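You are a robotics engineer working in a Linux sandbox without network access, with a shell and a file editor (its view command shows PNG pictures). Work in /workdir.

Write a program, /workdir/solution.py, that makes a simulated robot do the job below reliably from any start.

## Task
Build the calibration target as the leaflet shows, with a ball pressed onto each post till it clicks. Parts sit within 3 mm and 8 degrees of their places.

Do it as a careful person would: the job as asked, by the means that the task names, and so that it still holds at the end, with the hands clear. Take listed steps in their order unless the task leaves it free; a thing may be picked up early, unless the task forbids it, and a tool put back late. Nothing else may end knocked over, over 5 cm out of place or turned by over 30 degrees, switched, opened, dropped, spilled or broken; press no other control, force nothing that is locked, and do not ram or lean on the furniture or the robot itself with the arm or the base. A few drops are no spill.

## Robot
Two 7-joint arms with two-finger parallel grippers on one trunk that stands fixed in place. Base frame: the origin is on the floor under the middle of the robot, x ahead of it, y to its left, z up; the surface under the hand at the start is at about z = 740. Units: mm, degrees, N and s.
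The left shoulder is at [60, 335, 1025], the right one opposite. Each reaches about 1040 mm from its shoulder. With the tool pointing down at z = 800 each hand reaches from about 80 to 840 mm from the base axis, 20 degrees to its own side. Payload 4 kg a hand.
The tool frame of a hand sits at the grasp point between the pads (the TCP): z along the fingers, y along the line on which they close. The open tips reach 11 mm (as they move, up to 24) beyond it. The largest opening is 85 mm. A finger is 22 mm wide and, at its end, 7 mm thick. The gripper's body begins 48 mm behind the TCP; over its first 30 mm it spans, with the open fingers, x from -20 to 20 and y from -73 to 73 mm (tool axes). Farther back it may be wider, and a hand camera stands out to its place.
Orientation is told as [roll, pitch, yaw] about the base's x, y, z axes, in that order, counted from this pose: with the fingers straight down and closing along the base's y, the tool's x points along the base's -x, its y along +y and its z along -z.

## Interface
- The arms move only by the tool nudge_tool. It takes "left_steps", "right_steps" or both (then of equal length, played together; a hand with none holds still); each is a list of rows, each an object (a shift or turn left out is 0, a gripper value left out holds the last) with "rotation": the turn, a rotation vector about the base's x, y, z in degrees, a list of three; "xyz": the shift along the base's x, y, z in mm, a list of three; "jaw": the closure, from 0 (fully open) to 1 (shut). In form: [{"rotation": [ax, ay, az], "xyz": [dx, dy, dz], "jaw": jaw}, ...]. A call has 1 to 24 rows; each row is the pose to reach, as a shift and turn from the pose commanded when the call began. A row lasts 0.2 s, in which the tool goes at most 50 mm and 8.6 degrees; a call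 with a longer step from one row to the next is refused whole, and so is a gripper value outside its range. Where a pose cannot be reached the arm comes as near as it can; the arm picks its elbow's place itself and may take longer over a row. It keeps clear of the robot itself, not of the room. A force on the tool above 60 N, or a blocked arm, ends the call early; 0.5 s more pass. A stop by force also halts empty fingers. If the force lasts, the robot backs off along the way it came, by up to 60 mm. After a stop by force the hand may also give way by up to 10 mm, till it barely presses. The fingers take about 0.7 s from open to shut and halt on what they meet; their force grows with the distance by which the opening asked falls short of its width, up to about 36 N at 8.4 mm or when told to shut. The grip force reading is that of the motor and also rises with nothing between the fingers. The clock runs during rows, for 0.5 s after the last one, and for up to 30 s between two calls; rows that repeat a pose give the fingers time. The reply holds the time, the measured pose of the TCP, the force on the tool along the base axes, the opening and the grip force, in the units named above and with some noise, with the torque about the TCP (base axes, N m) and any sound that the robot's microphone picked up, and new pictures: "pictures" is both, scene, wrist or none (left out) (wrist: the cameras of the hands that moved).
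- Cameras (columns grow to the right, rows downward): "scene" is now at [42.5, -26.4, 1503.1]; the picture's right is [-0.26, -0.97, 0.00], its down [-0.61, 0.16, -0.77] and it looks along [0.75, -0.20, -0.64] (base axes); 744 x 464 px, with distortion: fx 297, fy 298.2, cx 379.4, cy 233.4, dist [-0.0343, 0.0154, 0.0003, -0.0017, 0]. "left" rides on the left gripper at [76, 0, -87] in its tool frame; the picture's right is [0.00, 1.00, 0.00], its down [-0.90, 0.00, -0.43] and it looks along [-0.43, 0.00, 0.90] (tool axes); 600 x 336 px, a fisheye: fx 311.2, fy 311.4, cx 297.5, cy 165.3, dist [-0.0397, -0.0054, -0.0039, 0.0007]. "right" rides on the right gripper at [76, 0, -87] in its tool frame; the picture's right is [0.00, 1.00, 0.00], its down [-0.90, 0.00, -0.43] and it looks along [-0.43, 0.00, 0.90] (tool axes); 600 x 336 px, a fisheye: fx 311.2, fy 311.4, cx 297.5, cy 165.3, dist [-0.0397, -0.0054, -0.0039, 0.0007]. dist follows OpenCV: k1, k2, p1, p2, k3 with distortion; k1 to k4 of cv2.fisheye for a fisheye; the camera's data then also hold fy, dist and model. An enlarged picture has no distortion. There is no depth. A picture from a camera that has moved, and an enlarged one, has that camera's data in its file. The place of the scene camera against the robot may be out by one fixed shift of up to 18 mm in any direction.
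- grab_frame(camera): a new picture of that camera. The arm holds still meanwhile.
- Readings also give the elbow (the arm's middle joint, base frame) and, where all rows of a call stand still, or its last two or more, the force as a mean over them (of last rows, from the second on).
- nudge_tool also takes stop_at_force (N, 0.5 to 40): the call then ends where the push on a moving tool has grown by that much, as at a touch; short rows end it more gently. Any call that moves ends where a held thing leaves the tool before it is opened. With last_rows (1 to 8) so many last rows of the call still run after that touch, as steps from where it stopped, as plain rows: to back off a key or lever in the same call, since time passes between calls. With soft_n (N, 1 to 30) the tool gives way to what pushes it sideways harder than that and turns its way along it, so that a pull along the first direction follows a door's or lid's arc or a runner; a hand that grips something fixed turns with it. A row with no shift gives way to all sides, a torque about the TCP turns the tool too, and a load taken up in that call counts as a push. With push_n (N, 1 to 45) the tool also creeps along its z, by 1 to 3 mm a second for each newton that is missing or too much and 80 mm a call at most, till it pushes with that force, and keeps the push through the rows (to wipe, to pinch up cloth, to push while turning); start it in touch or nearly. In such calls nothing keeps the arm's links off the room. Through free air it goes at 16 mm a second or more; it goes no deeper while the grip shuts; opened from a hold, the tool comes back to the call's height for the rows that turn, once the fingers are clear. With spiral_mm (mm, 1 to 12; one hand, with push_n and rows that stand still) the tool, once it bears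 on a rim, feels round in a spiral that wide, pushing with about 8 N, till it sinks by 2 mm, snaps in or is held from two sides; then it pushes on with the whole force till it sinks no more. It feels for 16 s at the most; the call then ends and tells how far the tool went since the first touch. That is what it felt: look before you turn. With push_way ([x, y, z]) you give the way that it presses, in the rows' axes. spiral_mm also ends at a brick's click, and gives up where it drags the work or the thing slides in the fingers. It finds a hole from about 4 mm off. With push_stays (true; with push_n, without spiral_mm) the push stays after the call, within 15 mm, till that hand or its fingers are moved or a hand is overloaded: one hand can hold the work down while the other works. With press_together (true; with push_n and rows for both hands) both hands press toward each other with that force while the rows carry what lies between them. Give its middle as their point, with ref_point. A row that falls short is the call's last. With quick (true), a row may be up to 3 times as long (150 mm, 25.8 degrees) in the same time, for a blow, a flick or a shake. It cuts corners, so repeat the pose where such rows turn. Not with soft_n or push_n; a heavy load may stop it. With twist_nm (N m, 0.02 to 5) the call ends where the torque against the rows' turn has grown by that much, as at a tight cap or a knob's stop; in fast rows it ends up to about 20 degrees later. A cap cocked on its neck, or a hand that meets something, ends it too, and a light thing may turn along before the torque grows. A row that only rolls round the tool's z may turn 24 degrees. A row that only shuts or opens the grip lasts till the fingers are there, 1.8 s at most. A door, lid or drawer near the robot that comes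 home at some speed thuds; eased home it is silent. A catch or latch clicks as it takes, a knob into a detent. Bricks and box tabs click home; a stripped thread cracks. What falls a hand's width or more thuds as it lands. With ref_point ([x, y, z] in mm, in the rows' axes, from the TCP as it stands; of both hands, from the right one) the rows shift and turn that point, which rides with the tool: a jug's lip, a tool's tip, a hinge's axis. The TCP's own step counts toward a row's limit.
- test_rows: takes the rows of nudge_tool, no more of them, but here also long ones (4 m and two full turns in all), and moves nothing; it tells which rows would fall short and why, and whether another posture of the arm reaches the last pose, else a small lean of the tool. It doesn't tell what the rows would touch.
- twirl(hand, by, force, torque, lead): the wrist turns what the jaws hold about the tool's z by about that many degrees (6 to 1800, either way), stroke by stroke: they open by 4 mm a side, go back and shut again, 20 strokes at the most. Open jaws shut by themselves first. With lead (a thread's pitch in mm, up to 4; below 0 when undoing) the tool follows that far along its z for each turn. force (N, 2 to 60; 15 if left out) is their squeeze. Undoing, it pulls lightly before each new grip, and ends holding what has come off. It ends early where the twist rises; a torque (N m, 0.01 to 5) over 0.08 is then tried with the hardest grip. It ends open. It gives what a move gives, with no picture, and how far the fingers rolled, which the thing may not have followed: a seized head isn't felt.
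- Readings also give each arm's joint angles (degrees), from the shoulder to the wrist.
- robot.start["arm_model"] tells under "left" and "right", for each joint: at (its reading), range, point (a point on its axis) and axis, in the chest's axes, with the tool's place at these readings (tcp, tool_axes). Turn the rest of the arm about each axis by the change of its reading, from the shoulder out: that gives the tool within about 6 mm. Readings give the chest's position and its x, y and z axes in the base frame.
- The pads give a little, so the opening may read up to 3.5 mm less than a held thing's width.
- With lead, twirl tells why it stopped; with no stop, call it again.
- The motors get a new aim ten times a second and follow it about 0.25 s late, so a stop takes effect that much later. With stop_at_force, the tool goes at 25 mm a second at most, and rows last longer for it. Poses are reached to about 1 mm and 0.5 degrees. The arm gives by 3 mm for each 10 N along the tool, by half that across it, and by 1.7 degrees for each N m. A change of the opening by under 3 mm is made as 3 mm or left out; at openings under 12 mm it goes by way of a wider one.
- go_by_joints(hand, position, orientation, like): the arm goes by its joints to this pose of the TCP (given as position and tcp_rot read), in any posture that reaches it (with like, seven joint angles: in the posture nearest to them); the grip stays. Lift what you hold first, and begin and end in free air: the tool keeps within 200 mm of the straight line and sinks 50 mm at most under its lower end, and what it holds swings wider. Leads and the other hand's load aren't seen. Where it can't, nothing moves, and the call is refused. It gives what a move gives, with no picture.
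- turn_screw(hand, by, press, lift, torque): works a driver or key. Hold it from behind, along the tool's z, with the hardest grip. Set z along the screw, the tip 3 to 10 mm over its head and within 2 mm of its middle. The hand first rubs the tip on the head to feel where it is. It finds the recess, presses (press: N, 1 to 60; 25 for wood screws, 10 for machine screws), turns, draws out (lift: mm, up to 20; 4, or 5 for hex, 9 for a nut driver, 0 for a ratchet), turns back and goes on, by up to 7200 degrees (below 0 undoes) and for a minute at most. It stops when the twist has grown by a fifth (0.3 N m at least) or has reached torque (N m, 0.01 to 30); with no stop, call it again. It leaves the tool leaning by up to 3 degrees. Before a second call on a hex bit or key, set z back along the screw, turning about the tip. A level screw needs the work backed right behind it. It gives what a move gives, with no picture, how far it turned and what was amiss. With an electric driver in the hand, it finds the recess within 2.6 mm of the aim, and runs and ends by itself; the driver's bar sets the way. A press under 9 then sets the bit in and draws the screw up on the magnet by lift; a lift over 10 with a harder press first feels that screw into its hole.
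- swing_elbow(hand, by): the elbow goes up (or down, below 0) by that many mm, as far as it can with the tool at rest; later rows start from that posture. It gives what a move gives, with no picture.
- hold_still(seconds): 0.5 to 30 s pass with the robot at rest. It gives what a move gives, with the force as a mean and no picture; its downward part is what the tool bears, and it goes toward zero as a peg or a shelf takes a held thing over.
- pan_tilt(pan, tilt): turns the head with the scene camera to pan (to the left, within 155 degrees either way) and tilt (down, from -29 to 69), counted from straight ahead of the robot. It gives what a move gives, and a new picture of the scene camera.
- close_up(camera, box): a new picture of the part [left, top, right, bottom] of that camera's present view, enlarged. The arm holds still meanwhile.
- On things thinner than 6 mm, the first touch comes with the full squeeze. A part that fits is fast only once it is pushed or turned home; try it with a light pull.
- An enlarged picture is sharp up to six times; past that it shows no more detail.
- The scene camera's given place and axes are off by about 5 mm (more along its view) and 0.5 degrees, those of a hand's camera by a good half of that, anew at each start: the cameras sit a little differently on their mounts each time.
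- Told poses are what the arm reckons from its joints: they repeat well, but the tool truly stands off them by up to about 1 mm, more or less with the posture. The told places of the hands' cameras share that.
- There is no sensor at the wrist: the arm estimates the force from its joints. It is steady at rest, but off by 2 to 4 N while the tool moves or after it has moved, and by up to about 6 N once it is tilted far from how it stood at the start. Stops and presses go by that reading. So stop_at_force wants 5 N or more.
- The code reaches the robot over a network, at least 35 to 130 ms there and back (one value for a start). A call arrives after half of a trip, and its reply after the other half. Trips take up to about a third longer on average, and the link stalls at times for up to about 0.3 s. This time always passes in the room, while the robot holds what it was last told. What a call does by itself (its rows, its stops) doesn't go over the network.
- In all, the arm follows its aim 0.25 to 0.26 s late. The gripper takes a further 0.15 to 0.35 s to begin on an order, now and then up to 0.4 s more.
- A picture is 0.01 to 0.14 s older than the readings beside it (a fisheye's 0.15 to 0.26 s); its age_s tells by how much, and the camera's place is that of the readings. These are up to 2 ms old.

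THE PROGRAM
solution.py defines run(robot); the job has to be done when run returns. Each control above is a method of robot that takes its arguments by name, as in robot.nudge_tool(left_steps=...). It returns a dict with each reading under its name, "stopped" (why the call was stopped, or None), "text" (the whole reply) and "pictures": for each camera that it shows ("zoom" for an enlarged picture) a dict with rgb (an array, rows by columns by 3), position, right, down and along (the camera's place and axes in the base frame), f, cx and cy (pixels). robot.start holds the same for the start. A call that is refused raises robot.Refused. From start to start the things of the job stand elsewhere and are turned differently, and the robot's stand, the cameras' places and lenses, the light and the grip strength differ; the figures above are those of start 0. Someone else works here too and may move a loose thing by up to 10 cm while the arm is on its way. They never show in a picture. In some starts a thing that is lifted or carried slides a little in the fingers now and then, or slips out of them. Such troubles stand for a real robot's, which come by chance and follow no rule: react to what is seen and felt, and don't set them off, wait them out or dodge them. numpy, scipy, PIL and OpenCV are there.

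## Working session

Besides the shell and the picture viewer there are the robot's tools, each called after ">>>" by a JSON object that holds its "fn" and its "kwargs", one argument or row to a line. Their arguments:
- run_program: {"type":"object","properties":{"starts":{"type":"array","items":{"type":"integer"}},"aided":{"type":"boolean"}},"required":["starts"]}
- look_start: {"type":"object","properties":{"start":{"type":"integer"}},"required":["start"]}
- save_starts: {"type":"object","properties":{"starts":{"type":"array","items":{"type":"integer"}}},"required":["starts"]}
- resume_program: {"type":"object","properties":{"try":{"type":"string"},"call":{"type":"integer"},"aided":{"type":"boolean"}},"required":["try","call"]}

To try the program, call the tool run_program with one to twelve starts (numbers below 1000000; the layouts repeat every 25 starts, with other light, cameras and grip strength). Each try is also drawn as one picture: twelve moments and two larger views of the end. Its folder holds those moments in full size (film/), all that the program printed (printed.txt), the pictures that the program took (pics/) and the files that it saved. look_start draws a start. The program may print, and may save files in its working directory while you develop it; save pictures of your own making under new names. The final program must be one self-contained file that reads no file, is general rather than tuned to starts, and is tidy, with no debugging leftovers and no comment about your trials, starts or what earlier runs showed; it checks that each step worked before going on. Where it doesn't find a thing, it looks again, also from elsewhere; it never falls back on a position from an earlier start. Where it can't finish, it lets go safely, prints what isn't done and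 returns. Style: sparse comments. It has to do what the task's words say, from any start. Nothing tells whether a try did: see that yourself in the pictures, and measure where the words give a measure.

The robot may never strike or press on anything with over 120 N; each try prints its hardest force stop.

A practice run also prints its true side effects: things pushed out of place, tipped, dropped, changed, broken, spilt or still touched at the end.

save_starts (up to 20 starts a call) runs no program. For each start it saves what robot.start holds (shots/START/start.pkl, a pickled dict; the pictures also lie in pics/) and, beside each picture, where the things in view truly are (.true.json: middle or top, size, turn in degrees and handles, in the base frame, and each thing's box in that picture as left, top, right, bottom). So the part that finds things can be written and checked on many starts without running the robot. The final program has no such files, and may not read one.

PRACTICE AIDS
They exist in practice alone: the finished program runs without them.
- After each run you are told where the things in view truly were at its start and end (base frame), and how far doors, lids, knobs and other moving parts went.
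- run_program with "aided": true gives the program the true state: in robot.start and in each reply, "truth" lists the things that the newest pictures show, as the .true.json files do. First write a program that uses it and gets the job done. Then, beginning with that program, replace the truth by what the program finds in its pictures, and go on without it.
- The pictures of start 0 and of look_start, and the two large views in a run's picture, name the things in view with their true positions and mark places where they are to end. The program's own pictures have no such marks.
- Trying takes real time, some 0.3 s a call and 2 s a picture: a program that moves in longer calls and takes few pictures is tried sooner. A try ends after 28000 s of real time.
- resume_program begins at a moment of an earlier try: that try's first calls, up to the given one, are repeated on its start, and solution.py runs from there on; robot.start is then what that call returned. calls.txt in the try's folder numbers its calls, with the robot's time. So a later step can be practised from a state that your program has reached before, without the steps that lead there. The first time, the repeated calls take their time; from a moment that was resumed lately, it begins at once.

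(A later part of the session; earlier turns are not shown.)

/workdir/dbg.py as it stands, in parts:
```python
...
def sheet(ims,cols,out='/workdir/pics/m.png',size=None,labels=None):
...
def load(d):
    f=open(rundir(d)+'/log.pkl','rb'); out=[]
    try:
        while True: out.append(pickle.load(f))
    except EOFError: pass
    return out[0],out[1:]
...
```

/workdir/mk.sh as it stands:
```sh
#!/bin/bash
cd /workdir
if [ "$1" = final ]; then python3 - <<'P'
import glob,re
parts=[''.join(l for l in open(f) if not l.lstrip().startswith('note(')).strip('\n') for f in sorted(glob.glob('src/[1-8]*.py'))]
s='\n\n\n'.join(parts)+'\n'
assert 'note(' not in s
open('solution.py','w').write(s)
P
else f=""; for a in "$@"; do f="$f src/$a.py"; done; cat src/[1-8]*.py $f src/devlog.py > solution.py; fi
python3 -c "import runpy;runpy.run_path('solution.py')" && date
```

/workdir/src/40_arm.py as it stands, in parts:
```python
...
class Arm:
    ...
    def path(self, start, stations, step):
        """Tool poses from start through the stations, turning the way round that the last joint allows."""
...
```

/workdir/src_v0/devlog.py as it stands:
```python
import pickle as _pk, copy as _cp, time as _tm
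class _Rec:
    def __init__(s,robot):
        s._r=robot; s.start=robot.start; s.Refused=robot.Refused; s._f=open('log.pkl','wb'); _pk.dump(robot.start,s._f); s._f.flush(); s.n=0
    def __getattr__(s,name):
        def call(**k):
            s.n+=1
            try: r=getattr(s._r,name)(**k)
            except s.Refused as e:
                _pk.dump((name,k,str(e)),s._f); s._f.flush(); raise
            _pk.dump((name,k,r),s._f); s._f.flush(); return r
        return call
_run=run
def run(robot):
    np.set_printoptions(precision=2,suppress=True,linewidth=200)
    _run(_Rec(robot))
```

>>> {"fn": "run_program", "kwargs": {
  "starts": [101,109,113,115,122,102,106,110,119,117,123,104]
}}

```text
start 101: the program ran to its end; ended at 1063 s after 681 calls; force stops 0; side effects: none; picture: runs/028_start101/film.png
truly, at the start (base frame, mm): socket plate middle [617.0, 55.0, 751.0], turned -72.0 degrees; red post middle [600.0, 393.0, 770.0], turned -78.0 degrees; yellow post middle [787.0, 472.0, 748.0], turned 104.0 degrees; green post middle [593.0, 174.0, 754.0], turned -153.0 degrees; blue post middle [714.0, 315.0, 794.0], turned -78.0 degrees; chequered tile middle [767.0, -273.0, 758.0], turned 152.0 degrees; white gauge ball middle [494.0, -112.0, 753.0], turned 152.0 degrees; white gauge ball middle [778.0, 6.0, 753.0], turned 5.0 degrees; white gauge ball middle [608.0, -306.0, 762.0], turned -159.0 degrees; white gauge ball middle [589.0, -230.0, 762.0], turned 113.0 degrees; ball board middle [676.0, -224.0, 747.0], turned -87.0 degrees; post board middle [654.0, 354.0, 748.0], turned -78.0 degrees
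truly, at the end (base frame, mm): socket plate middle [617.0, 55.0, 751.0], turned -72.0 degrees; red post middle [564.0, 103.0, 771.0], turned -72.0 degrees; yellow post middle [603.0, -15.0, 779.0], turned 48.0 degrees; green post middle [634.0, 128.0, 787.0], turned 48.0 degrees; blue post middle [671.0, 8.0, 795.0], turned -93.0 degrees; chequered tile middle [618.0, 55.0, 765.0], turned -71.0 degrees; white gauge ball middle [564.0, 103.0, 797.0], turned 170.0 degrees; white gauge ball middle [632.0, 126.0, 829.0], turned 23.0 degrees; white gauge ball middle [603.0, -15.0, 813.0], turned -140.0 degrees; white gauge ball middle [671.0, 8.0, 845.0], turned 116.0 degrees; green hose plug middle [406.0, 742.0, 756.0], turned 0.0 degrees; red hose plug middle [447.0, 742.0, 756.0], turned 0.0 degrees
Trying again: the ball part is not where it seemed.
The calibration target is built.

start 109: the program ran to its end; ended at 926 s after 608 calls; force stops 0; side effects: none; picture: runs/028_start109/film.png
truly, at the start (base frame, mm): socket plate middle [654.0, 110.0, 751.0], turned -109.0 degrees; red post middle [623.0, 415.0, 770.0], turned -90.0 degrees; yellow post middle [494.0, 426.0, 769.0], turned 63.0 degrees; green post middle [796.0, 305.0, 750.0], turned 79.0 degrees; blue post middle [718.0, 315.0, 794.0], turned -90.0 degrees; chequered tile middle [686.0, -220.0, 758.0], turned -106.0 degrees; white gauge ball middle [828.0, -185.0, 753.0], turned 16.0 degrees; white gauge ball middle [493.0, -204.0, 753.0], turned 177.0 degrees; white gauge ball middle [517.0, 31.0, 753.0], turned 130.0 degrees; white gauge ball middle [688.0, -96.0, 762.0], turned 37.0 degrees; post board middle [668.0, 365.0, 748.0], turned -90.0 degrees
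truly, at the end (base frame, mm): socket plate middle [654.0, 110.0, 751.0], turned -109.0 degrees; red post middle [641.0, 181.0, 771.0], turned -109.0 degrees; yellow post middle [600.0, 63.0, 779.0], turned 11.0 degrees; green post middle [708.0, 154.0, 787.0], turned -109.0 degrees; blue post middle [668.0, 40.0, 795.0], turned -115.0 degrees; chequered tile middle [655.0, 110.0, 765.0], turned -109.0 degrees; white gauge ball middle [668.0, 40.0, 845.0], turned 43.0 degrees; white gauge ball middle [600.0, 63.0, 813.0], turned 173.0 degrees; white gauge ball middle [641.0, 181.0, 797.0], turned 156.0 degrees; white gauge ball middle [709.0, 157.0, 829.0], turned 48.0 degrees; green hose plug middle [406.0, 792.0, 756.0], turned 0.0 degrees; red hose plug middle [447.0, 792.0, 756.0], turned 0.0 degrees
The calibration target is built.

start 113: the program ran to its end; ended at 1394 s after 896 calls; force stops 0; side effects: none; picture: runs/028_start113/film.png
truly, at the start (base frame, mm): socket plate middle [623.0, 117.0, 751.0], turned -102.0 degrees; red post middle [550.0, 437.0, 770.0], turned -76.0 degrees; yellow post middle [469.0, 313.0, 748.0], turned 102.0 degrees; green post middle [652.0, 570.0, 745.0], turned 17.0 degrees; blue post middle [666.0, 363.0, 794.0], turned -76.0 degrees; chequered tile middle [608.0, -220.0, 758.0], turned 26.0 degrees; white gauge ball middle [468.0, 111.0, 753.0], turned -77.0 degrees; white gauge ball middle [742.0, -296.0, 753.0], turned -5.0 degrees; white gauge ball middle [542.0, -163.0, 762.0], turned 116.0 degrees; white gauge ball middle [800.0, -171.0, 753.0], turned 168.0 degrees; post board middle [606.0, 400.0, 748.0], turned -76.0 degrees; ball board middle [646.0, -151.0, 747.0],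 turned -92.0 degrees
truly, at the end (base frame, mm): socket plate middle [623.0, 117.0, 751.0], turned -102.0 degrees; red post middle [601.0, 186.0, 771.0], turned -102.0 degrees; yellow post middle [575.0, 64.0, 779.0], turned 18.0 degrees; green post middle [671.0, 167.0, 787.0], turned -102.0 degrees; blue post middle [645.0, 49.0, 795.0], turned -97.0 degrees; chequered tile middle [624.0, 118.0, 765.0], turned -102.0 degrees; white gauge ball middle [672.0, 170.0, 829.0], turned -45.0 degrees; white gauge ball middle [601.0, 186.0, 797.0], turned 43.0 degrees; white gauge ball middle [575.0, 64.0, 813.0], turned 119.0 degrees; white gauge ball middle [645.0, 49.0, 845.0], turned 92.0 degrees; green hose plug middle [356.0, 792.0, 756.0], turned 0.0 degrees; red hose plug middle [397.0, 792.0, 756.0], turned 0.0 degrees
Trying again: the tile part slipped out of the right hand.
Trying again: the green part slipped out of the left hand.
Trying again: the green part slipped out of the right hand.
Trying again: the ball part slipped out of the left hand.
The calibration target is built.

start 115: the program ran to its end; ended at 877 s after 576 calls; force stops 0; side effects: none; picture: runs/028_start115/film.png
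truly, at the start (base frame, mm): socket plate middle [573.0, -34.0, 751.0], turned -74.0 degrees; red post middle [550.0, 266.0, 770.0], turned -87.0 degrees; yellow post middle [714.0, 8.0, 769.0], turned -10.0 degrees; green post middle [439.0, 294.0, 750.0], turned -161.0 degrees; blue post middle [651.0, 172.0, 794.0], turned -87.0 degrees; chequered tile middle [666.0, -409.0, 758.0], turned 39.0 degrees; white gauge ball middle [524.0, -375.0, 762.0], turned 144.0 degrees; white gauge ball middle [732.0, -289.0, 753.0], turned -10.0 degrees; white gauge ball middle [486.0, -309.0, 762.0], turned -96.0 degrees; white gauge ball middle [596.0, -167.0, 753.0], turned 177.0 degrees; post board middle [598.0, 219.0, 748.0], turned -87.0 degrees; ball board middle [580.0, -330.0, 747.0], turned -91.0 degrees
truly, at the end (base frame, mm): socket plate middle [573.0, -34.0, 751.0], turned -74.0 degrees; red post middle [521.0, 15.0, 771.0], turned -74.0 degrees; yellow post middle [555.0, -104.0, 779.0], turned -14.0 degrees; green post middle [591.0, 32.0, 787.0], turned -74.0 degrees; blue post middle [624.0, -84.0, 795.0], turned -106.0 degrees; chequered tile middle [573.0, -34.0, 765.0], turned -74.0 degrees; white gauge ball middle [521.0, 15.0, 797.0], turned 174.0 degrees; white gauge ball middle [624.0, -84.0, 845.0], turned 6.0 degrees; white gauge ball middle [590.0, 36.0, 829.0], turned -80.0 degrees; white gauge ball middle [555.0, -104.0, 813.0], turned 178.0 degrees; green hose plug middle [356.0, 642.0, 756.0], turned 0.0 degrees; red hose plug middle [397.0, 642.0, 756.0], turned 0.0 degrees; hose board middle [330.0, 870.0, 744.0], turned -90.0 degrees
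The calibration target is built.

start 122: the program ran to its end; ended at 1006 s after 652 calls; force stops 0; side effects: none; picture: runs/028_start122/film.png
truly, at the start (base frame, mm): socket plate middle [624.0, 131.0, 751.0], turned -67.0 degrees; red post middle [631.0, 437.0, 770.0], turned -92.0 degrees; yellow post middle [766.0, 533.0, 748.0], turned -8.0 degrees; green post middle [480.0, 410.0, 777.0], turned 64.0 degrees; blue post middle [722.0, 333.0, 794.0], turned -92.0 degrees; chequered tile middle [681.0, -316.0, 756.0], turned 162.0 degrees; white gauge ball middle [686.0, -27.0, 753.0], turned -139.0 degrees; white gauge ball middle [650.0, -15.0, 753.0], turned 36.0 degrees; white gauge ball middle [778.0, 237.0, 753.0], turned -164.0 degrees; white gauge ball middle [772.0, -223.0, 762.0], turned 146.0 degrees; post board middle [674.0, 385.0, 748.0], turned -92.0 degrees
truly, at the end (base frame, mm): socket plate middle [624.0, 131.0, 751.0], turned -67.0 degrees; red post middle [567.0, 175.0, 771.0], turned -157.0 degrees; yellow post middle [614.0, 60.0, 779.0], turned 52.0 degrees; green post middle [635.0, 205.0, 787.0], turned 53.0 degrees; blue post middle [681.0, 88.0, 795.0], turned -106.0 degrees; chequered tile middle [624.0, 132.0, 765.0], turned -67.0 degrees; white gauge ball middle [614.0, 60.0, 813.0], turned -149.0 degrees; white gauge ball middle [567.0, 175.0, 797.0], turned 44.0 degrees; white gauge ball middle [633.0, 202.0, 829.0], turned -172.0 degrees; white gauge ball middle [681.0, 88.0, 845.0], turned 169.0 degrees; green hose plug middle [406.0, 792.0, 756.0], turned 0.0 degrees; red hose plug middle [447.0, 792.0, 756.0], turned 0.0 degrees
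The calibration target is built.

start 102: the program ran to its end; ended at 879 s after 609 calls; force stops 0; side effects: none; picture: runs/028_start102/film.png
truly, at the start (base frame, mm): socket plate middle [622.0, -58.0, 751.0], turned -90.0 degrees; red post middle [577.0, 285.0, 770.0], turned -95.0 degrees; yellow post middle [723.0, 4.0, 769.0], turned 11.0 degrees; green post middle [633.0, 272.0, 786.0], turned -69.0 degrees; blue post middle [662.0, 176.0, 794.0], turned -95.0 degrees; chequered tile middle [499.0, -364.0, 755.0], turned -166.0 degrees; white gauge ball middle [586.0, -163.0, 753.0], turned -140.0 degrees; white gauge ball middle [728.0, -341.0, 762.0], turned 9.0 degrees; white gauge ball middle [526.0, -132.0, 753.0], turned -78.0 degrees; white gauge ball middle [724.0, -240.0, 762.0], turned -36.0 degrees; post board middle [617.0, 231.0, 748.0], turned -95.0 degrees; ball board middle [622.0, -326.0, 747.0], turned -91.0 degrees; calibration leaflet middle [872.0, -18.0, 873.0], turned -89.0 degrees
truly, at the end (base frame, mm): socket plate middle [622.0, -58.0, 751.0], turned -90.0 degrees; red post middle [586.0, 4.0, 771.0], turned -91.0 degrees; yellow post middle [585.0, -120.0, 779.0], turned 30.0 degrees; green post middle [659.0, 0.0, 787.0], turned -90.0 degrees; blue post middle [657.0, -121.0, 795.0], turned -107.0 degrees; chequered tile middle [622.0, -58.0, 765.0], turned -90.0 degrees; white gauge ball middle [657.0, -121.0, 845.0], turned 147.0 degrees; white gauge ball middle [659.0, 4.0, 829.0], turned 38.0 degrees; white gauge ball middle [586.0, 4.0, 797.0], turned -79.0 degrees; white gauge ball middle [585.0, -120.0, 813.0], turned -22.0 degrees; green hose plug middle [356.0, 642.0, 756.0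], turned 0.0 degrees; red hose plug middle [397.0, 642.0, 756.0], turned 0.0 degrees; hose board middle [330.0, 870.0, 744.0], turned -90.0 degrees
The calibration target is built.

start 106: the program ran to its end; ended at 978 s after 602 calls; force stops 0; side effects: none; picture: runs/028_start106/film.png
truly, at the start (base frame, mm): socket plate middle [640.0, 52.0, 751.0], turned -85.0 degrees; red post middle [610.0, 332.0, 770.0], turned -78.0 degrees; yellow post middle [680.0, 446.0, 769.0], turned 81.0 degrees; green post middle [721.0, 380.0, 786.0], turned -44.0 degrees; blue post middle [723.0, 253.0, 794.0], turned -78.0 degrees; chequered tile middle [665.0, -345.0, 754.0], turned -168.0 degrees; white gauge ball middle [583.0, -198.0, 762.0], turned 105.0 degrees; white gauge ball middle [479.0, -297.0, 753.0], turned 81.0 degrees; white gauge ball middle [622.0, -138.0, 762.0], turned -100.0 degrees; white gauge ball middle [775.0, -46.0, 753.0], turned -103.0 degrees; ball board middle [635.0, -221.0, 747.0], turned -82.0 degrees; post board middle [664.0, 292.0, 748.0], turned -78.0 degrees
truly, at the end (base frame, mm): socket plate middle [640.0, 52.0, 751.0], turned -85.0 degrees; red post middle [599.0, 111.0, 771.0], turned -85.0 degrees; yellow post middle [609.0, -13.0, 779.0], turned 35.0 degrees; green post middle [671.0, 114.0, 787.0], turned -85.0 degrees; blue post middle [681.0, -6.0, 795.0], turned -103.0 degrees; chequered tile middle [640.0, 52.0, 765.0], turned -85.0 degrees; white gauge ball middle [599.0, 111.0, 797.0], turned 109.0 degrees; white gauge ball middle [671.0, 117.0, 829.0], turned -147.0 degrees; white gauge ball middle [609.0, -13.0, 813.0], turned -90.0 degrees; white gauge ball middle [681.0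, -6.0, 845.0], turned -98.0 degrees; green hose plug middle [406.0, 742.0, 756.0], turned 0.0 degrees; red hose plug middle [447.0, 742.0, 756.0], turned 0.0 degrees
Trying again: the ball part has been moved.
The calibration target is built.

start 110: the program ran to its end; ended at 917 s after 584 calls; force stops 0; side effects: none; picture: runs/028_start110/film.png
truly, at the start (base frame, mm): socket plate middle [662.0, 132.0, 751.0], turned -95.0 degrees; red post middle [611.0, 423.0, 770.0], turned -97.0 degrees; yellow post middle [775.0, 206.0, 769.0], turned -156.0 degrees; green post middle [718.0, 356.0, 786.0], turned 25.0 degrees; blue post middle [693.0, 312.0, 794.0], turned -97.0 degrees; chequered tile middle [583.0, -222.0, 758.0], turned 176.0 degrees; white gauge ball middle [740.0, -25.0, 753.0], turned 48.0 degrees; white gauge ball middle [761.0, -308.0, 762.0], turned 84.0 degrees; white gauge ball middle [653.0, -8.0, 753.0], turned 63.0 degrees; white gauge ball middle [644.0, -36.0, 753.0], turned 58.0 degrees; post board middle [649.0, 367.0, 748.0], turned -97.0 degrees; ball board middle [680.0, -203.0, 747.0], turned -89.0 degrees
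truly, at the end (base frame, mm): socket plate middle [662.0, 132.0, 751.0], turned -95.0 degrees; red post middle [632.0, 197.0, 771.0], turned -95.0 degrees; yellow post middle [621.0, 73.0, 779.0], turned -155.0 degrees; green post middle [707.0, 192.0, 787.0], turned 25.0 degrees; blue post middle [692.0, 67.0, 795.0], turned -110.0 degrees; chequered tile middle [662.0, 132.0, 765.0], turned -95.0 degrees; white gauge ball middle [692.0, 67.0, 845.0], turned 58.0 degrees; white gauge ball middle [632.0, 197.0, 797.0], turned 110.0 degrees; white gauge ball middle [704.0, 190.0, 829.0], turned 73.0 degrees; white gauge ball middle [621.0, 73.0, 813.0], turned -1.0 degrees; green hose plug middle [406.0, 792.0, 756.0], turned 0.0 degrees; red hose plug middle [447.0, 792.0, 756.0], turned 0.0 degrees
The calibration target is built.

start 119: the program ran to its end; ended at 855 s after 589 calls; force stops 0; side effects: none; picture: runs/028_start119/film.png
truly, at the start (base frame, mm): socket plate middle [650.0, 12.0, 751.0], turned -93.0 degrees; red post middle [607.0, 321.0, 770.0], turned -84.0 degrees; yellow post middle [938.0, 293.0, 769.0], turned 125.0 degrees; green post middle [671.0, 373.0, 786.0], turned -40.0 degrees; blue post middle [712.0, 232.0, 794.0], turned -84.0 degrees; chequered tile middle [617.0, -394.0, 758.0], turned -8.0 degrees; white gauge ball middle [704.0, -352.0, 762.0], turned 29.0 degrees; white gauge ball middle [542.0, -9.0, 753.0], turned -6.0 degrees; white gauge ball middle [506.0, 50.0, 753.0], turned 43.0 degrees; white gauge ball middle [760.0, -352.0, 762.0], turned 80.0 degrees; post board middle [657.0, 276.0, 748.0], turned -84.0 degrees; ball board middle [653.0, -291.0, 747.0], turned -77.0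 degrees
truly, at the end (base frame, mm): socket plate middle [650.0, 12.0, 751.0], turned -93.0 degrees; red post middle [617.0, 76.0, 771.0], turned 177.0 degrees; yellow post middle [611.0, -48.0, 779.0], turned 27.0 degrees; green post middle [689.0, 68.0, 787.0], turned -93.0 degrees; blue post middle [683.0, -52.0, 795.0], turned -93.0 degrees; chequered tile middle [650.0, 12.0, 765.0], turned -93.0 degrees; white gauge ball middle [683.0, -52.0, 845.0], turned 56.0 degrees; white gauge ball middle [617.0, 76.0, 797.0], turned 5.0 degrees; white gauge ball middle [611.0, -48.0, 813.0], turned 25.0 degrees; white gauge ball middle [689.0, 72.0, 829.0], turned 106.0 degrees; green hose plug middle [406.0, 692.0, 756.0], turned 0.0 degrees; red hose plug middle [447.0, 692.0, 756.0], turned 0.0 degrees
Trying again: the red part slipped out of the left hand.
The calibration target is built.

start 117: the program ran to its end; ended at 764 s after 306 calls; force stops 0; side effects: none; picture: runs/028_start117/film.png
truly, at the start (base frame, mm): socket plate middle [638.0, 100.0, 751.0], turned -90.0 degrees; red post middle [609.0, 421.0, 770.0], turned -90.0 degrees; yellow post middle [733.0, 184.0, 769.0], turned -47.0 degrees; green post middle [763.0, 32.0, 777.0], turned -133.0 degrees; blue post middle [704.0, 321.0, 794.0], turned -90.0 degrees; chequered tile middle [870.0, -179.0, 749.0], turned 148.0 degrees; white gauge ball middle [658.0, 224.0, 753.0], turned 44.0 degrees; white gauge ball middle [533.0, 174.0, 753.0], turned -78.0 degrees; white gauge ball middle [663.0, -318.0, 753.0], turned 83.0 degrees; white gauge ball middle [792.0, -104.0, 753.0], turned -164.0 degrees; post board middle [654.0, 371.0, 748.0], turned -90.0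 degrees; ball board middle [636.0, -128.0, 747.0], turned -81.0 degrees
truly, at the end (base frame, mm): socket plate middle [638.0, 100.0, 751.0], turned -90.0 degrees; red post middle [609.0, 421.0, 770.0], turned -90.0 degrees; yellow post middle [733.0, 184.0, 769.0], turned -47.0 degrees; green post middle [763.0, 32.0, 777.0], turned -133.0 degrees; blue post middle [704.0, 321.0, 794.0], turned -90.0 degrees; chequered tile middle [965.0, -159.0, 749.0], turned 148.0 degrees; white gauge ball middle [658.0, 224.0, 753.0], turned 44.0 degrees; white gauge ball middle [533.0, 174.0, 753.0], turned -78.0 degrees; white gauge ball middle [663.0, -318.0, 753.0], turned 83.0 degrees; white gauge ball middle [792.0, -104.0, 753.0], turned -164.0 degrees; green hose plug middle [406.0, 792.0, 756.0], turned 0.0 degrees; red hose plug middle [447.0, 792.0, 756.0], turned 0.0 degrees
Trying again: the tile part has been moved.
Trying again: the tile part can be neither gripped nor drawn out.
Trying again: the tile part can be neither gripped nor drawn out.
Trying again: the tile part can be neither gripped nor drawn out.
Trying again: the tile part can be neither gripped nor drawn out.
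Trying again: the tile part can be neither gripped nor drawn out.
Trying again: the tile part can be neither gripped nor drawn out.
Trying again: the tile part can be neither gripped nor drawn out.
Trying again: the tile part can be neither gripped nor drawn out.
Trying again: the tile part can be neither gripped nor drawn out.
Trying again: the tile part can be neither gripped nor drawn out.
Trying again: the tile part can be neither gripped nor drawn out.
Trying again: the tile part can be neither gripped nor drawn out.
Trying again: the tile part can be neither gripped nor drawn out.
Trying again: the tile part can be neither gripped nor drawn out.
Trying again: the tile part can be neither gripped nor drawn out.
Trying again: the tile part can be neither gripped nor drawn out.
Trying again: the tile part can be neither gripped nor drawn out.
Trying again: the tile part can be neither gripped nor drawn out.
Trying again: the tile part can be neither gripped nor drawn out.
Not done: tile, blue, green, yellow, red, red ball, yellow ball, green ball, blue ball.

start 123: the program ran to its end; ended at 955 s after 655 calls; force stops 0; side effects: none; picture: runs/028_start123/film.png
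truly, at the start (base frame, mm): socket plate middle [590.0, -42.0, 751.0], turned -93.0 degrees; red post middle [549.0, 250.0, 770.0], turned -84.0 degrees; yellow post middle [504.0, 142.0, 778.0], turned -126.0 degrees; green post middle [603.0, 309.0, 786.0], turned -12.0 degrees; blue post middle [654.0, 161.0, 794.0], turned -84.0 degrees; chequered tile middle [405.0, -173.0, 749.0], turned -39.0 degrees; white gauge ball middle [581.0, -154.0, 753.0], turned -156.0 degrees; white gauge ball middle [459.0, -33.0, 753.0], turned -46.0 degrees; white gauge ball middle [706.0, -108.0, 753.0], turned 69.0 degrees; white gauge ball middle [672.0, -381.0, 762.0], turned -1.0 degrees; ball board middle [596.0, -288.0, 747.0], turned -88.0 degrees; post board middle [599.0, 205.0, 748.0], turned -84.0 degrees; calibration leaflet middle [845.0, -79.0, 873.0], turned -93.0 degrees
truly, at the end (base frame, mm): socket plate middle [591.0, -42.0, 751.0], turned -93.0 degrees; red post middle [558.0, 22.0, 771.0], turned -93.0 degrees; yellow post middle [551.0, -102.0, 779.0], turned -153.0 degrees; green post middle [633.0, 20.0, 787.0], turned 27.0 degrees; blue post middle [623.0, -105.0, 795.0], turned -122.0 degrees; chequered tile middle [591.0, -41.0, 765.0], turned -93.0 degrees; white gauge ball middle [623.0, -105.0, 845.0], turned -60.0 degrees; white gauge ball middle [558.0, 22.0, 797.0], turned -34.0 degrees; white gauge ball middle [551.0, -102.0, 813.0], turned 82.0 degrees; white gauge ball middle [630.0, 18.0, 829.0], turned 27.0 degrees; green hose plug middle [356.0, 642.0, 756.0], turned 0.0 degrees; red hose plug middle [397.0, 642.0, 756.0], turned 0.0 degrees; hose board middle [330.0, 870.0, 744.0], turned -90.0 degrees
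Trying again: the left hand met something on its way down.
Letting go where it is: the left hand met something on its way down.
The calibration target is built.

start 104: the program ran to its end; ended at 958 s after 662 calls; force stops 0; side effects: none; picture: runs/028_start104/film.png
truly, at the start (base frame, mm): socket plate middle [553.0, 28.0, 751.0], turned -97.0 degrees; red post middle [576.0, 326.0, 770.0], turned -88.0 degrees; yellow post middle [376.0, 324.0, 769.0], turned -128.0 degrees; green post middle [616.0, 220.0, 786.0], turned 5.0 degrees; blue post middle [675.0, 229.0, 794.0], turned -88.0 degrees; chequered tile middle [540.0, -401.0, 757.0], turned -91.0 degrees; white gauge ball middle [563.0, -118.0, 753.0], turned -164.0 degrees; white gauge ball middle [723.0, -114.0, 753.0], turned -111.0 degrees; white gauge ball middle [684.0, -395.0, 762.0], turned 83.0 degrees; white gauge ball middle [671.0, -147.0, 753.0], turned 175.0 degrees; post board middle [623.0, 277.0, 748.0], turned -88.0 degrees; ball board middle [601.0, -291.0, 747.0], turned -95.0 degrees
truly, at the end (base frame, mm): socket plate middle [553.0, 28.0, 751.0], turned -97.0 degrees; red post middle [524.0, 94.0, 771.0], turned -97.0 degrees; yellow post middle [510.0, -29.0, 779.0], turned -157.0 degrees; green post middle [599.0, 87.0, 787.0], turned 23.0 degrees; blue post middle [581.0, -38.0, 795.0], turned -104.0 degrees; chequered tile middle [553.0, 28.0, 765.0], turned -97.0 degrees; white gauge ball middle [524.0, 94.0, 797.0], turned -153.0 degrees; white gauge ball middle [596.0, 86.0, 829.0], turned -87.0 degrees; white gauge ball middle [510.0, -29.0, 813.0], turned 122.0 degrees; white gauge ball middle [581.0, -38.0, 845.0], turned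 -175.0 degrees; green hose plug middle [356.0, 692.0, 756.0], turned 0.0 degrees; red hose plug middle [397.0, 692.0, 756.0], turned 0.0 degrees
Trying again: the red part slipped out of the left hand.
Trying again: the ball part has been moved.
The calibration target is built.
```

View /workdir/runs/028_start117/film.png

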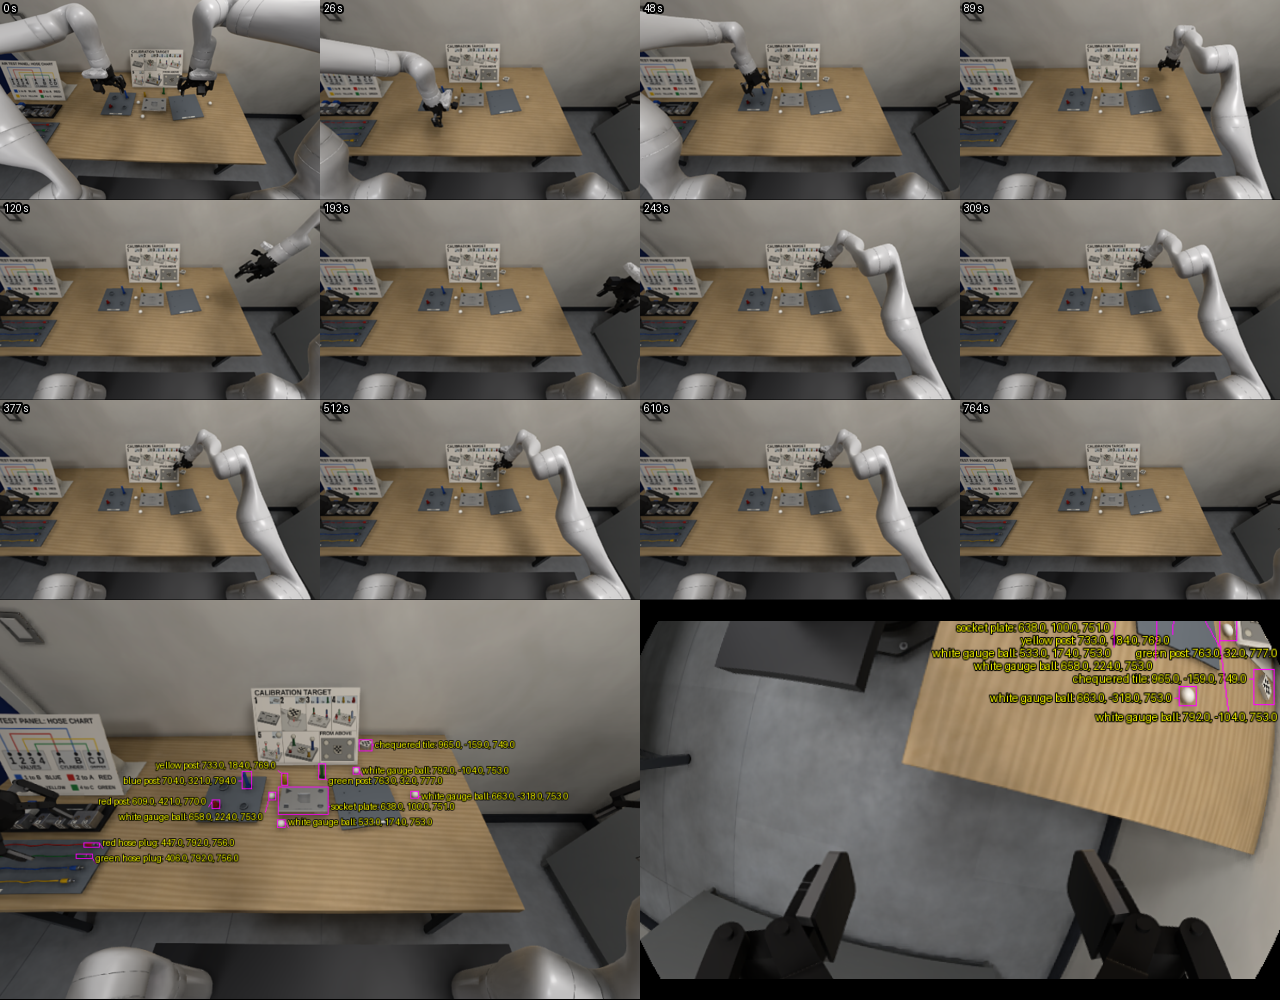

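```bash
cd /workdir && cp solution.py final_1539.py && ls runs/028_start123 && grep -n "stop" runs/028_start123/calls.txt | head -5; head -3 runs/028_start123/calls.txt | cut -c1-300; cat runs/028_start123/printed.txt; ls runs | grep -i "start17\|start42\|start67"
```

```text
calls.txt
film
film.png
pics
printed.txt
solution.py
1 4.4 s nudge_tool
2 5.4 s hold_still
3 9.8 s nudge_tool
Trying again: the left hand met something on its way down.
Letting go where it is: the left hand met something on its way down.
The calibration target is built.
008_start17
013_start17
016_start17
016_start42
```

```bash
cd /workdir && ./mk.sh
```

```text
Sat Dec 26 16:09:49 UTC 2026
```

>>> {"fn": "run_program", "kwargs": {
  "starts": [117,123]
}}

```text
start 117: the program ran to its end; ended at 1014 s after 670 calls; force stops 0; side effects: none; picture: runs/029_start117/film.png
truly, at the start (base frame, mm): socket plate middle [638.0, 100.0, 751.0], turned -90.0 degrees; red post middle [609.0, 421.0, 770.0], turned -90.0 degrees; yellow post middle [733.0, 184.0, 769.0], turned -47.0 degrees; green post middle [763.0, 32.0, 777.0], turned -133.0 degrees; blue post middle [704.0, 321.0, 794.0], turned -90.0 degrees; chequered tile middle [870.0, -179.0, 749.0], turned 148.0 degrees; white gauge ball middle [658.0, 224.0, 753.0], turned 44.0 degrees; white gauge ball middle [533.0, 174.0, 753.0], turned -78.0 degrees; white gauge ball middle [663.0, -318.0, 753.0], turned 83.0 degrees; white gauge ball middle [792.0, -104.0, 753.0], turned -164.0 degrees; post board middle [654.0, 371.0, 748.0], turned -90.0 degrees; ball board middle [636.0, -128.0, 747.0], turned -81.0 degrees
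truly, at the end (base frame, mm): socket plate middle [638.0, 100.0, 751.0], turned -90.0 degrees; red post middle [602.0, 162.0, 771.0], turned -90.0 degrees; yellow post middle [602.0, 38.0, 779.0], turned -90.0 degrees; green post middle [674.0, 159.0, 787.0], turned -90.0 degrees; blue post middle [674.0, 38.0, 795.0], turned -118.0 degrees; chequered tile middle [638.0, 100.0, 765.0], turned -90.0 degrees; white gauge ball middle [602.0, 38.0, 813.0], turned 26.0 degrees; white gauge ball middle [602.0, 162.0, 797.0], turned -63.0 degrees; white gauge ball middle [674.0, 38.0, 845.0], turned 98.0 degrees; white gauge ball middle [674.0, 162.0, 829.0], turned -149.0 degrees; green hose plug middle [406.0, 792.0, 756.0], turned 0.0 degrees; red hose plug middle [447.0, 792.0, 756.0], turned 0.0 degrees
Trying again: the green part slipped out of the left hand.
Trying again: the green part slipped out of the left hand.
The calibration target is built.

start 123: the program ran to its end; ended at 883 s after 604 calls; force stops 0; side effects: none; picture: runs/029_start123/film.png
truly, at the start (base frame, mm): socket plate middle [590.0, -42.0, 751.0], turned -93.0 degrees; red post middle [549.0, 250.0, 770.0], turned -84.0 degrees; yellow post middle [504.0, 142.0, 778.0], turned -126.0 degrees; green post middle [603.0, 309.0, 786.0], turned -12.0 degrees; blue post middle [654.0, 161.0, 794.0], turned -84.0 degrees; chequered tile middle [405.0, -173.0, 749.0], turned -39.0 degrees; white gauge ball middle [581.0, -154.0, 753.0], turned -156.0 degrees; white gauge ball middle [459.0, -33.0, 753.0], turned -46.0 degrees; white gauge ball middle [706.0, -108.0, 753.0], turned 69.0 degrees; white gauge ball middle [672.0, -381.0, 762.0], turned -1.0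 degrees; ball board middle [596.0, -288.0, 747.0], turned -88.0 degrees; post board middle [599.0, 205.0, 748.0], turned -84.0 degrees; calibration leaflet middle [845.0, -79.0, 873.0], turned -93.0 degrees
truly, at the end (base frame, mm): socket plate middle [591.0, -42.0, 751.0], turned -93.0 degrees; red post middle [558.0, 22.0, 771.0], turned -93.0 degrees; yellow post middle [551.0, -102.0, 779.0], turned -153.0 degrees; green post middle [633.0, 20.0, 787.0], turned 27.0 degrees; blue post middle [623.0, -106.0, 795.0], turned -94.0 degrees; chequered tile middle [591.0, -41.0, 765.0], turned -93.0 degrees; white gauge ball middle [623.0, -106.0, 845.0], turned -62.0 degrees; white gauge ball middle [630.0, 19.0, 829.0], turned -66.0 degrees; white gauge ball middle [551.0, -102.0, 813.0], turned 80.0 degrees; white gauge ball middle [558.0, 22.0, 797.0], turned 42.0 degrees; green hose plug middle [356.0, 642.0, 756.0], turned 0.0 degrees; red hose plug middle [397.0, 642.0, 756.0], turned 0.0 degrees; hose board middle [330.0, 870.0, 744.0], turned -90.0 degrees
The calibration target is built.
```

```bash
cd /workdir && ls runs/028_start123/pics | wc -l; ls runs/028_start123/pics | head -8; cat runs/028_start123/pics/$(ls runs/028_start123/pics | grep json | sed -n 20p); python3 - <<'E'
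import re
for d in ['028_start123']:
    L=[l.split() for l in open(f'runs/{d}/calls.txt')]
    s=''.join({'nudge_tool':'n','hold_still':'h','close_up':'C','pan_tilt':'P','swing_elbow':'e','go_by_joints':'J'}.get(l[3],'?') for l in L)
    i=0
    for seg in s.split('CCCC'):
        print(i+1,L[min(i,len(L)-1)][1],seg); i+=len(seg)+4
E
```

```text
400
000_left.json
000_left.png
000_right.json
000_right.png
000_scene.json
000_scene.png
007_scene.json
007_scene.png
{"position": [451.3, -112.6, 977.6], "right": [0.779, -0.6269, 0.0009], "down": [-0.5659, -0.7025, 0.4315], "along": [-0.2699, -0.3367, -0.9021], "f": 1795.4, "cx": 302.2, "cy": 506.4, "age_s": 0.227}1 4.4 nhnhP
10 17.5 nhCCCnhnhCCCnhCnhCnhnnhCnnhnhCnhCnhCnnnhCnnnhnnhCCnnhCCnnnnhCnnnnhCnh
83 135.6 nhCCnhCCnhCnnnhCnnnhnnhCCnnnnhCnnnnnnnh
126 193.6 nhCCnhCCnheCnnnhCnnnhnnhCCnnhCCnnnnhCnnnnhCnh
175 256.9 nhCCnhCCnhCnnnhCnnnhnnhCCnnhCCnnnnhCnnnnhCnh
223 319.0 nhCCnhCCnhnhCnnnhCnnnhnnhCCnnhCCnnnnhCnnnnhCnh
273 389.3 nhCCnhCCnhCnnnhCnnnhnnhCCnnhCCnnnnhCnnnnhCnh
321 454.6 nhCnhCnhCnhCnnhnhCnnnhCnnnhnnhCCnnhCCCnnnnhCnnnnnnnnnnhCnh
383 540.5 nhCnhCnhCnhCnhCnnnhCnnnhnnhCCnnhCCCnnnnhCnnnnnnnnnnhCnh
442 622.2 nhCnhCnhCnhCnnhCnnnhCnnnhnnnhCCnnhCCCnnnnhCnnnnnnnnnnhCnhe
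504 714.6 nhCnhCnhCnhCnhCnnnhCnnnhnnhCnnhCnnnnnnh
547 783.0 nhCnhCnhCnhCnnhnnhCnnnhCnnnhnnnheCnnhCnnnnnnh
596 876.2 nhCnhCnhCnhCnnhCnnnhCnnnhnnhCCnnhCCCnnnnhCnnnnnnnnnnhCnh
656 954.8 
```

```bash
cd /workdir && cat > t25.py <<'E'
exec(open('dbg.py').read())
d=sys.argv[1]; a,b=int(sys.argv[2]),int(sys.argv[3])
L=[l.split() for l in open(f'runs/{d}/calls.txt')]
ns=[int(l[0]) for l in L if l[3] in('close_up','pan_tilt')]
fs=sorted([f for f in glob.glob(f'runs/{d}/pics/*.png') if not os.path.basename(f).startswith('000')],key=lambda f:int(os.path.basename(f).split('_')[0]))
print(len(ns),len(fs))
sel=[(n,f) for n,f in zip(ns,fs) if a<=n<=b]
for n,f in sel: print(n,L[n-1][1],f,json.load(open(f[:-3]+'json'))['position'])
sheet([cv2.imread(f)[...,::-1] for n,f in sel],4,size=400,labels=[n for n,f in sel])
E
python3 t25.py 028_start123 90 118; sed -n 96,126p runs/028_start123/calls.txt | tr '\n' ';'
```

```text
197 197
90 139.8 runs/028_start123/pics/109_zoom.png [521.0, 166.6, 957.5]
93 143.8 runs/028_start123/pics/113_zoom.png [560.4, 129.4, 961.7]
98 149.7 runs/028_start123/pics/118_zoom.png [557.9, 133.9, 912.8]
106 160.8 runs/028_start123/pics/128_zoom.png [523.8, -121.4, 936.9]
107 161.2 runs/028_start123/pics/129_zoom.png [523.8, -121.4, 936.9]
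113 169.7 runs/028_start123/pics/136_zoom.png [340.0, -105.7, 919.0]
96 148.6 s nudge_tool;97 149.6 s hold_still;98 149.7 s close_up;99 150.6 s nudge_tool;100 151.9 s nudge_tool;101 153.2 s nudge_tool;102 154.3 s hold_still;103 156.1 s nudge_tool;104 159.7 s nudge_tool;105 160.7 s hold_still;106 160.8 s close_up;107 161.2 s close_up;108 162.5 s nudge_tool;109 164.2 s nudge_tool;110 165.4 s nudge_tool;111 168.6 s nudge_tool;112 169.6 s hold_still;113 169.7 s close_up;114 171.0 s nudge_tool;115 172.9 s nudge_tool;116 174.1 s nudge_tool;117 175.2 s nudge_tool;118 176.8 s nudge_tool;119 178.7 s nudge_tool;120 183.1 s nudge_tool;121 184.2 s hold_still;122 184.2 s close_up;123 184.3 s close_up;124 184.3 s close_up;125 184.4 s close_up;126 193.6 s nudge_tool;
```

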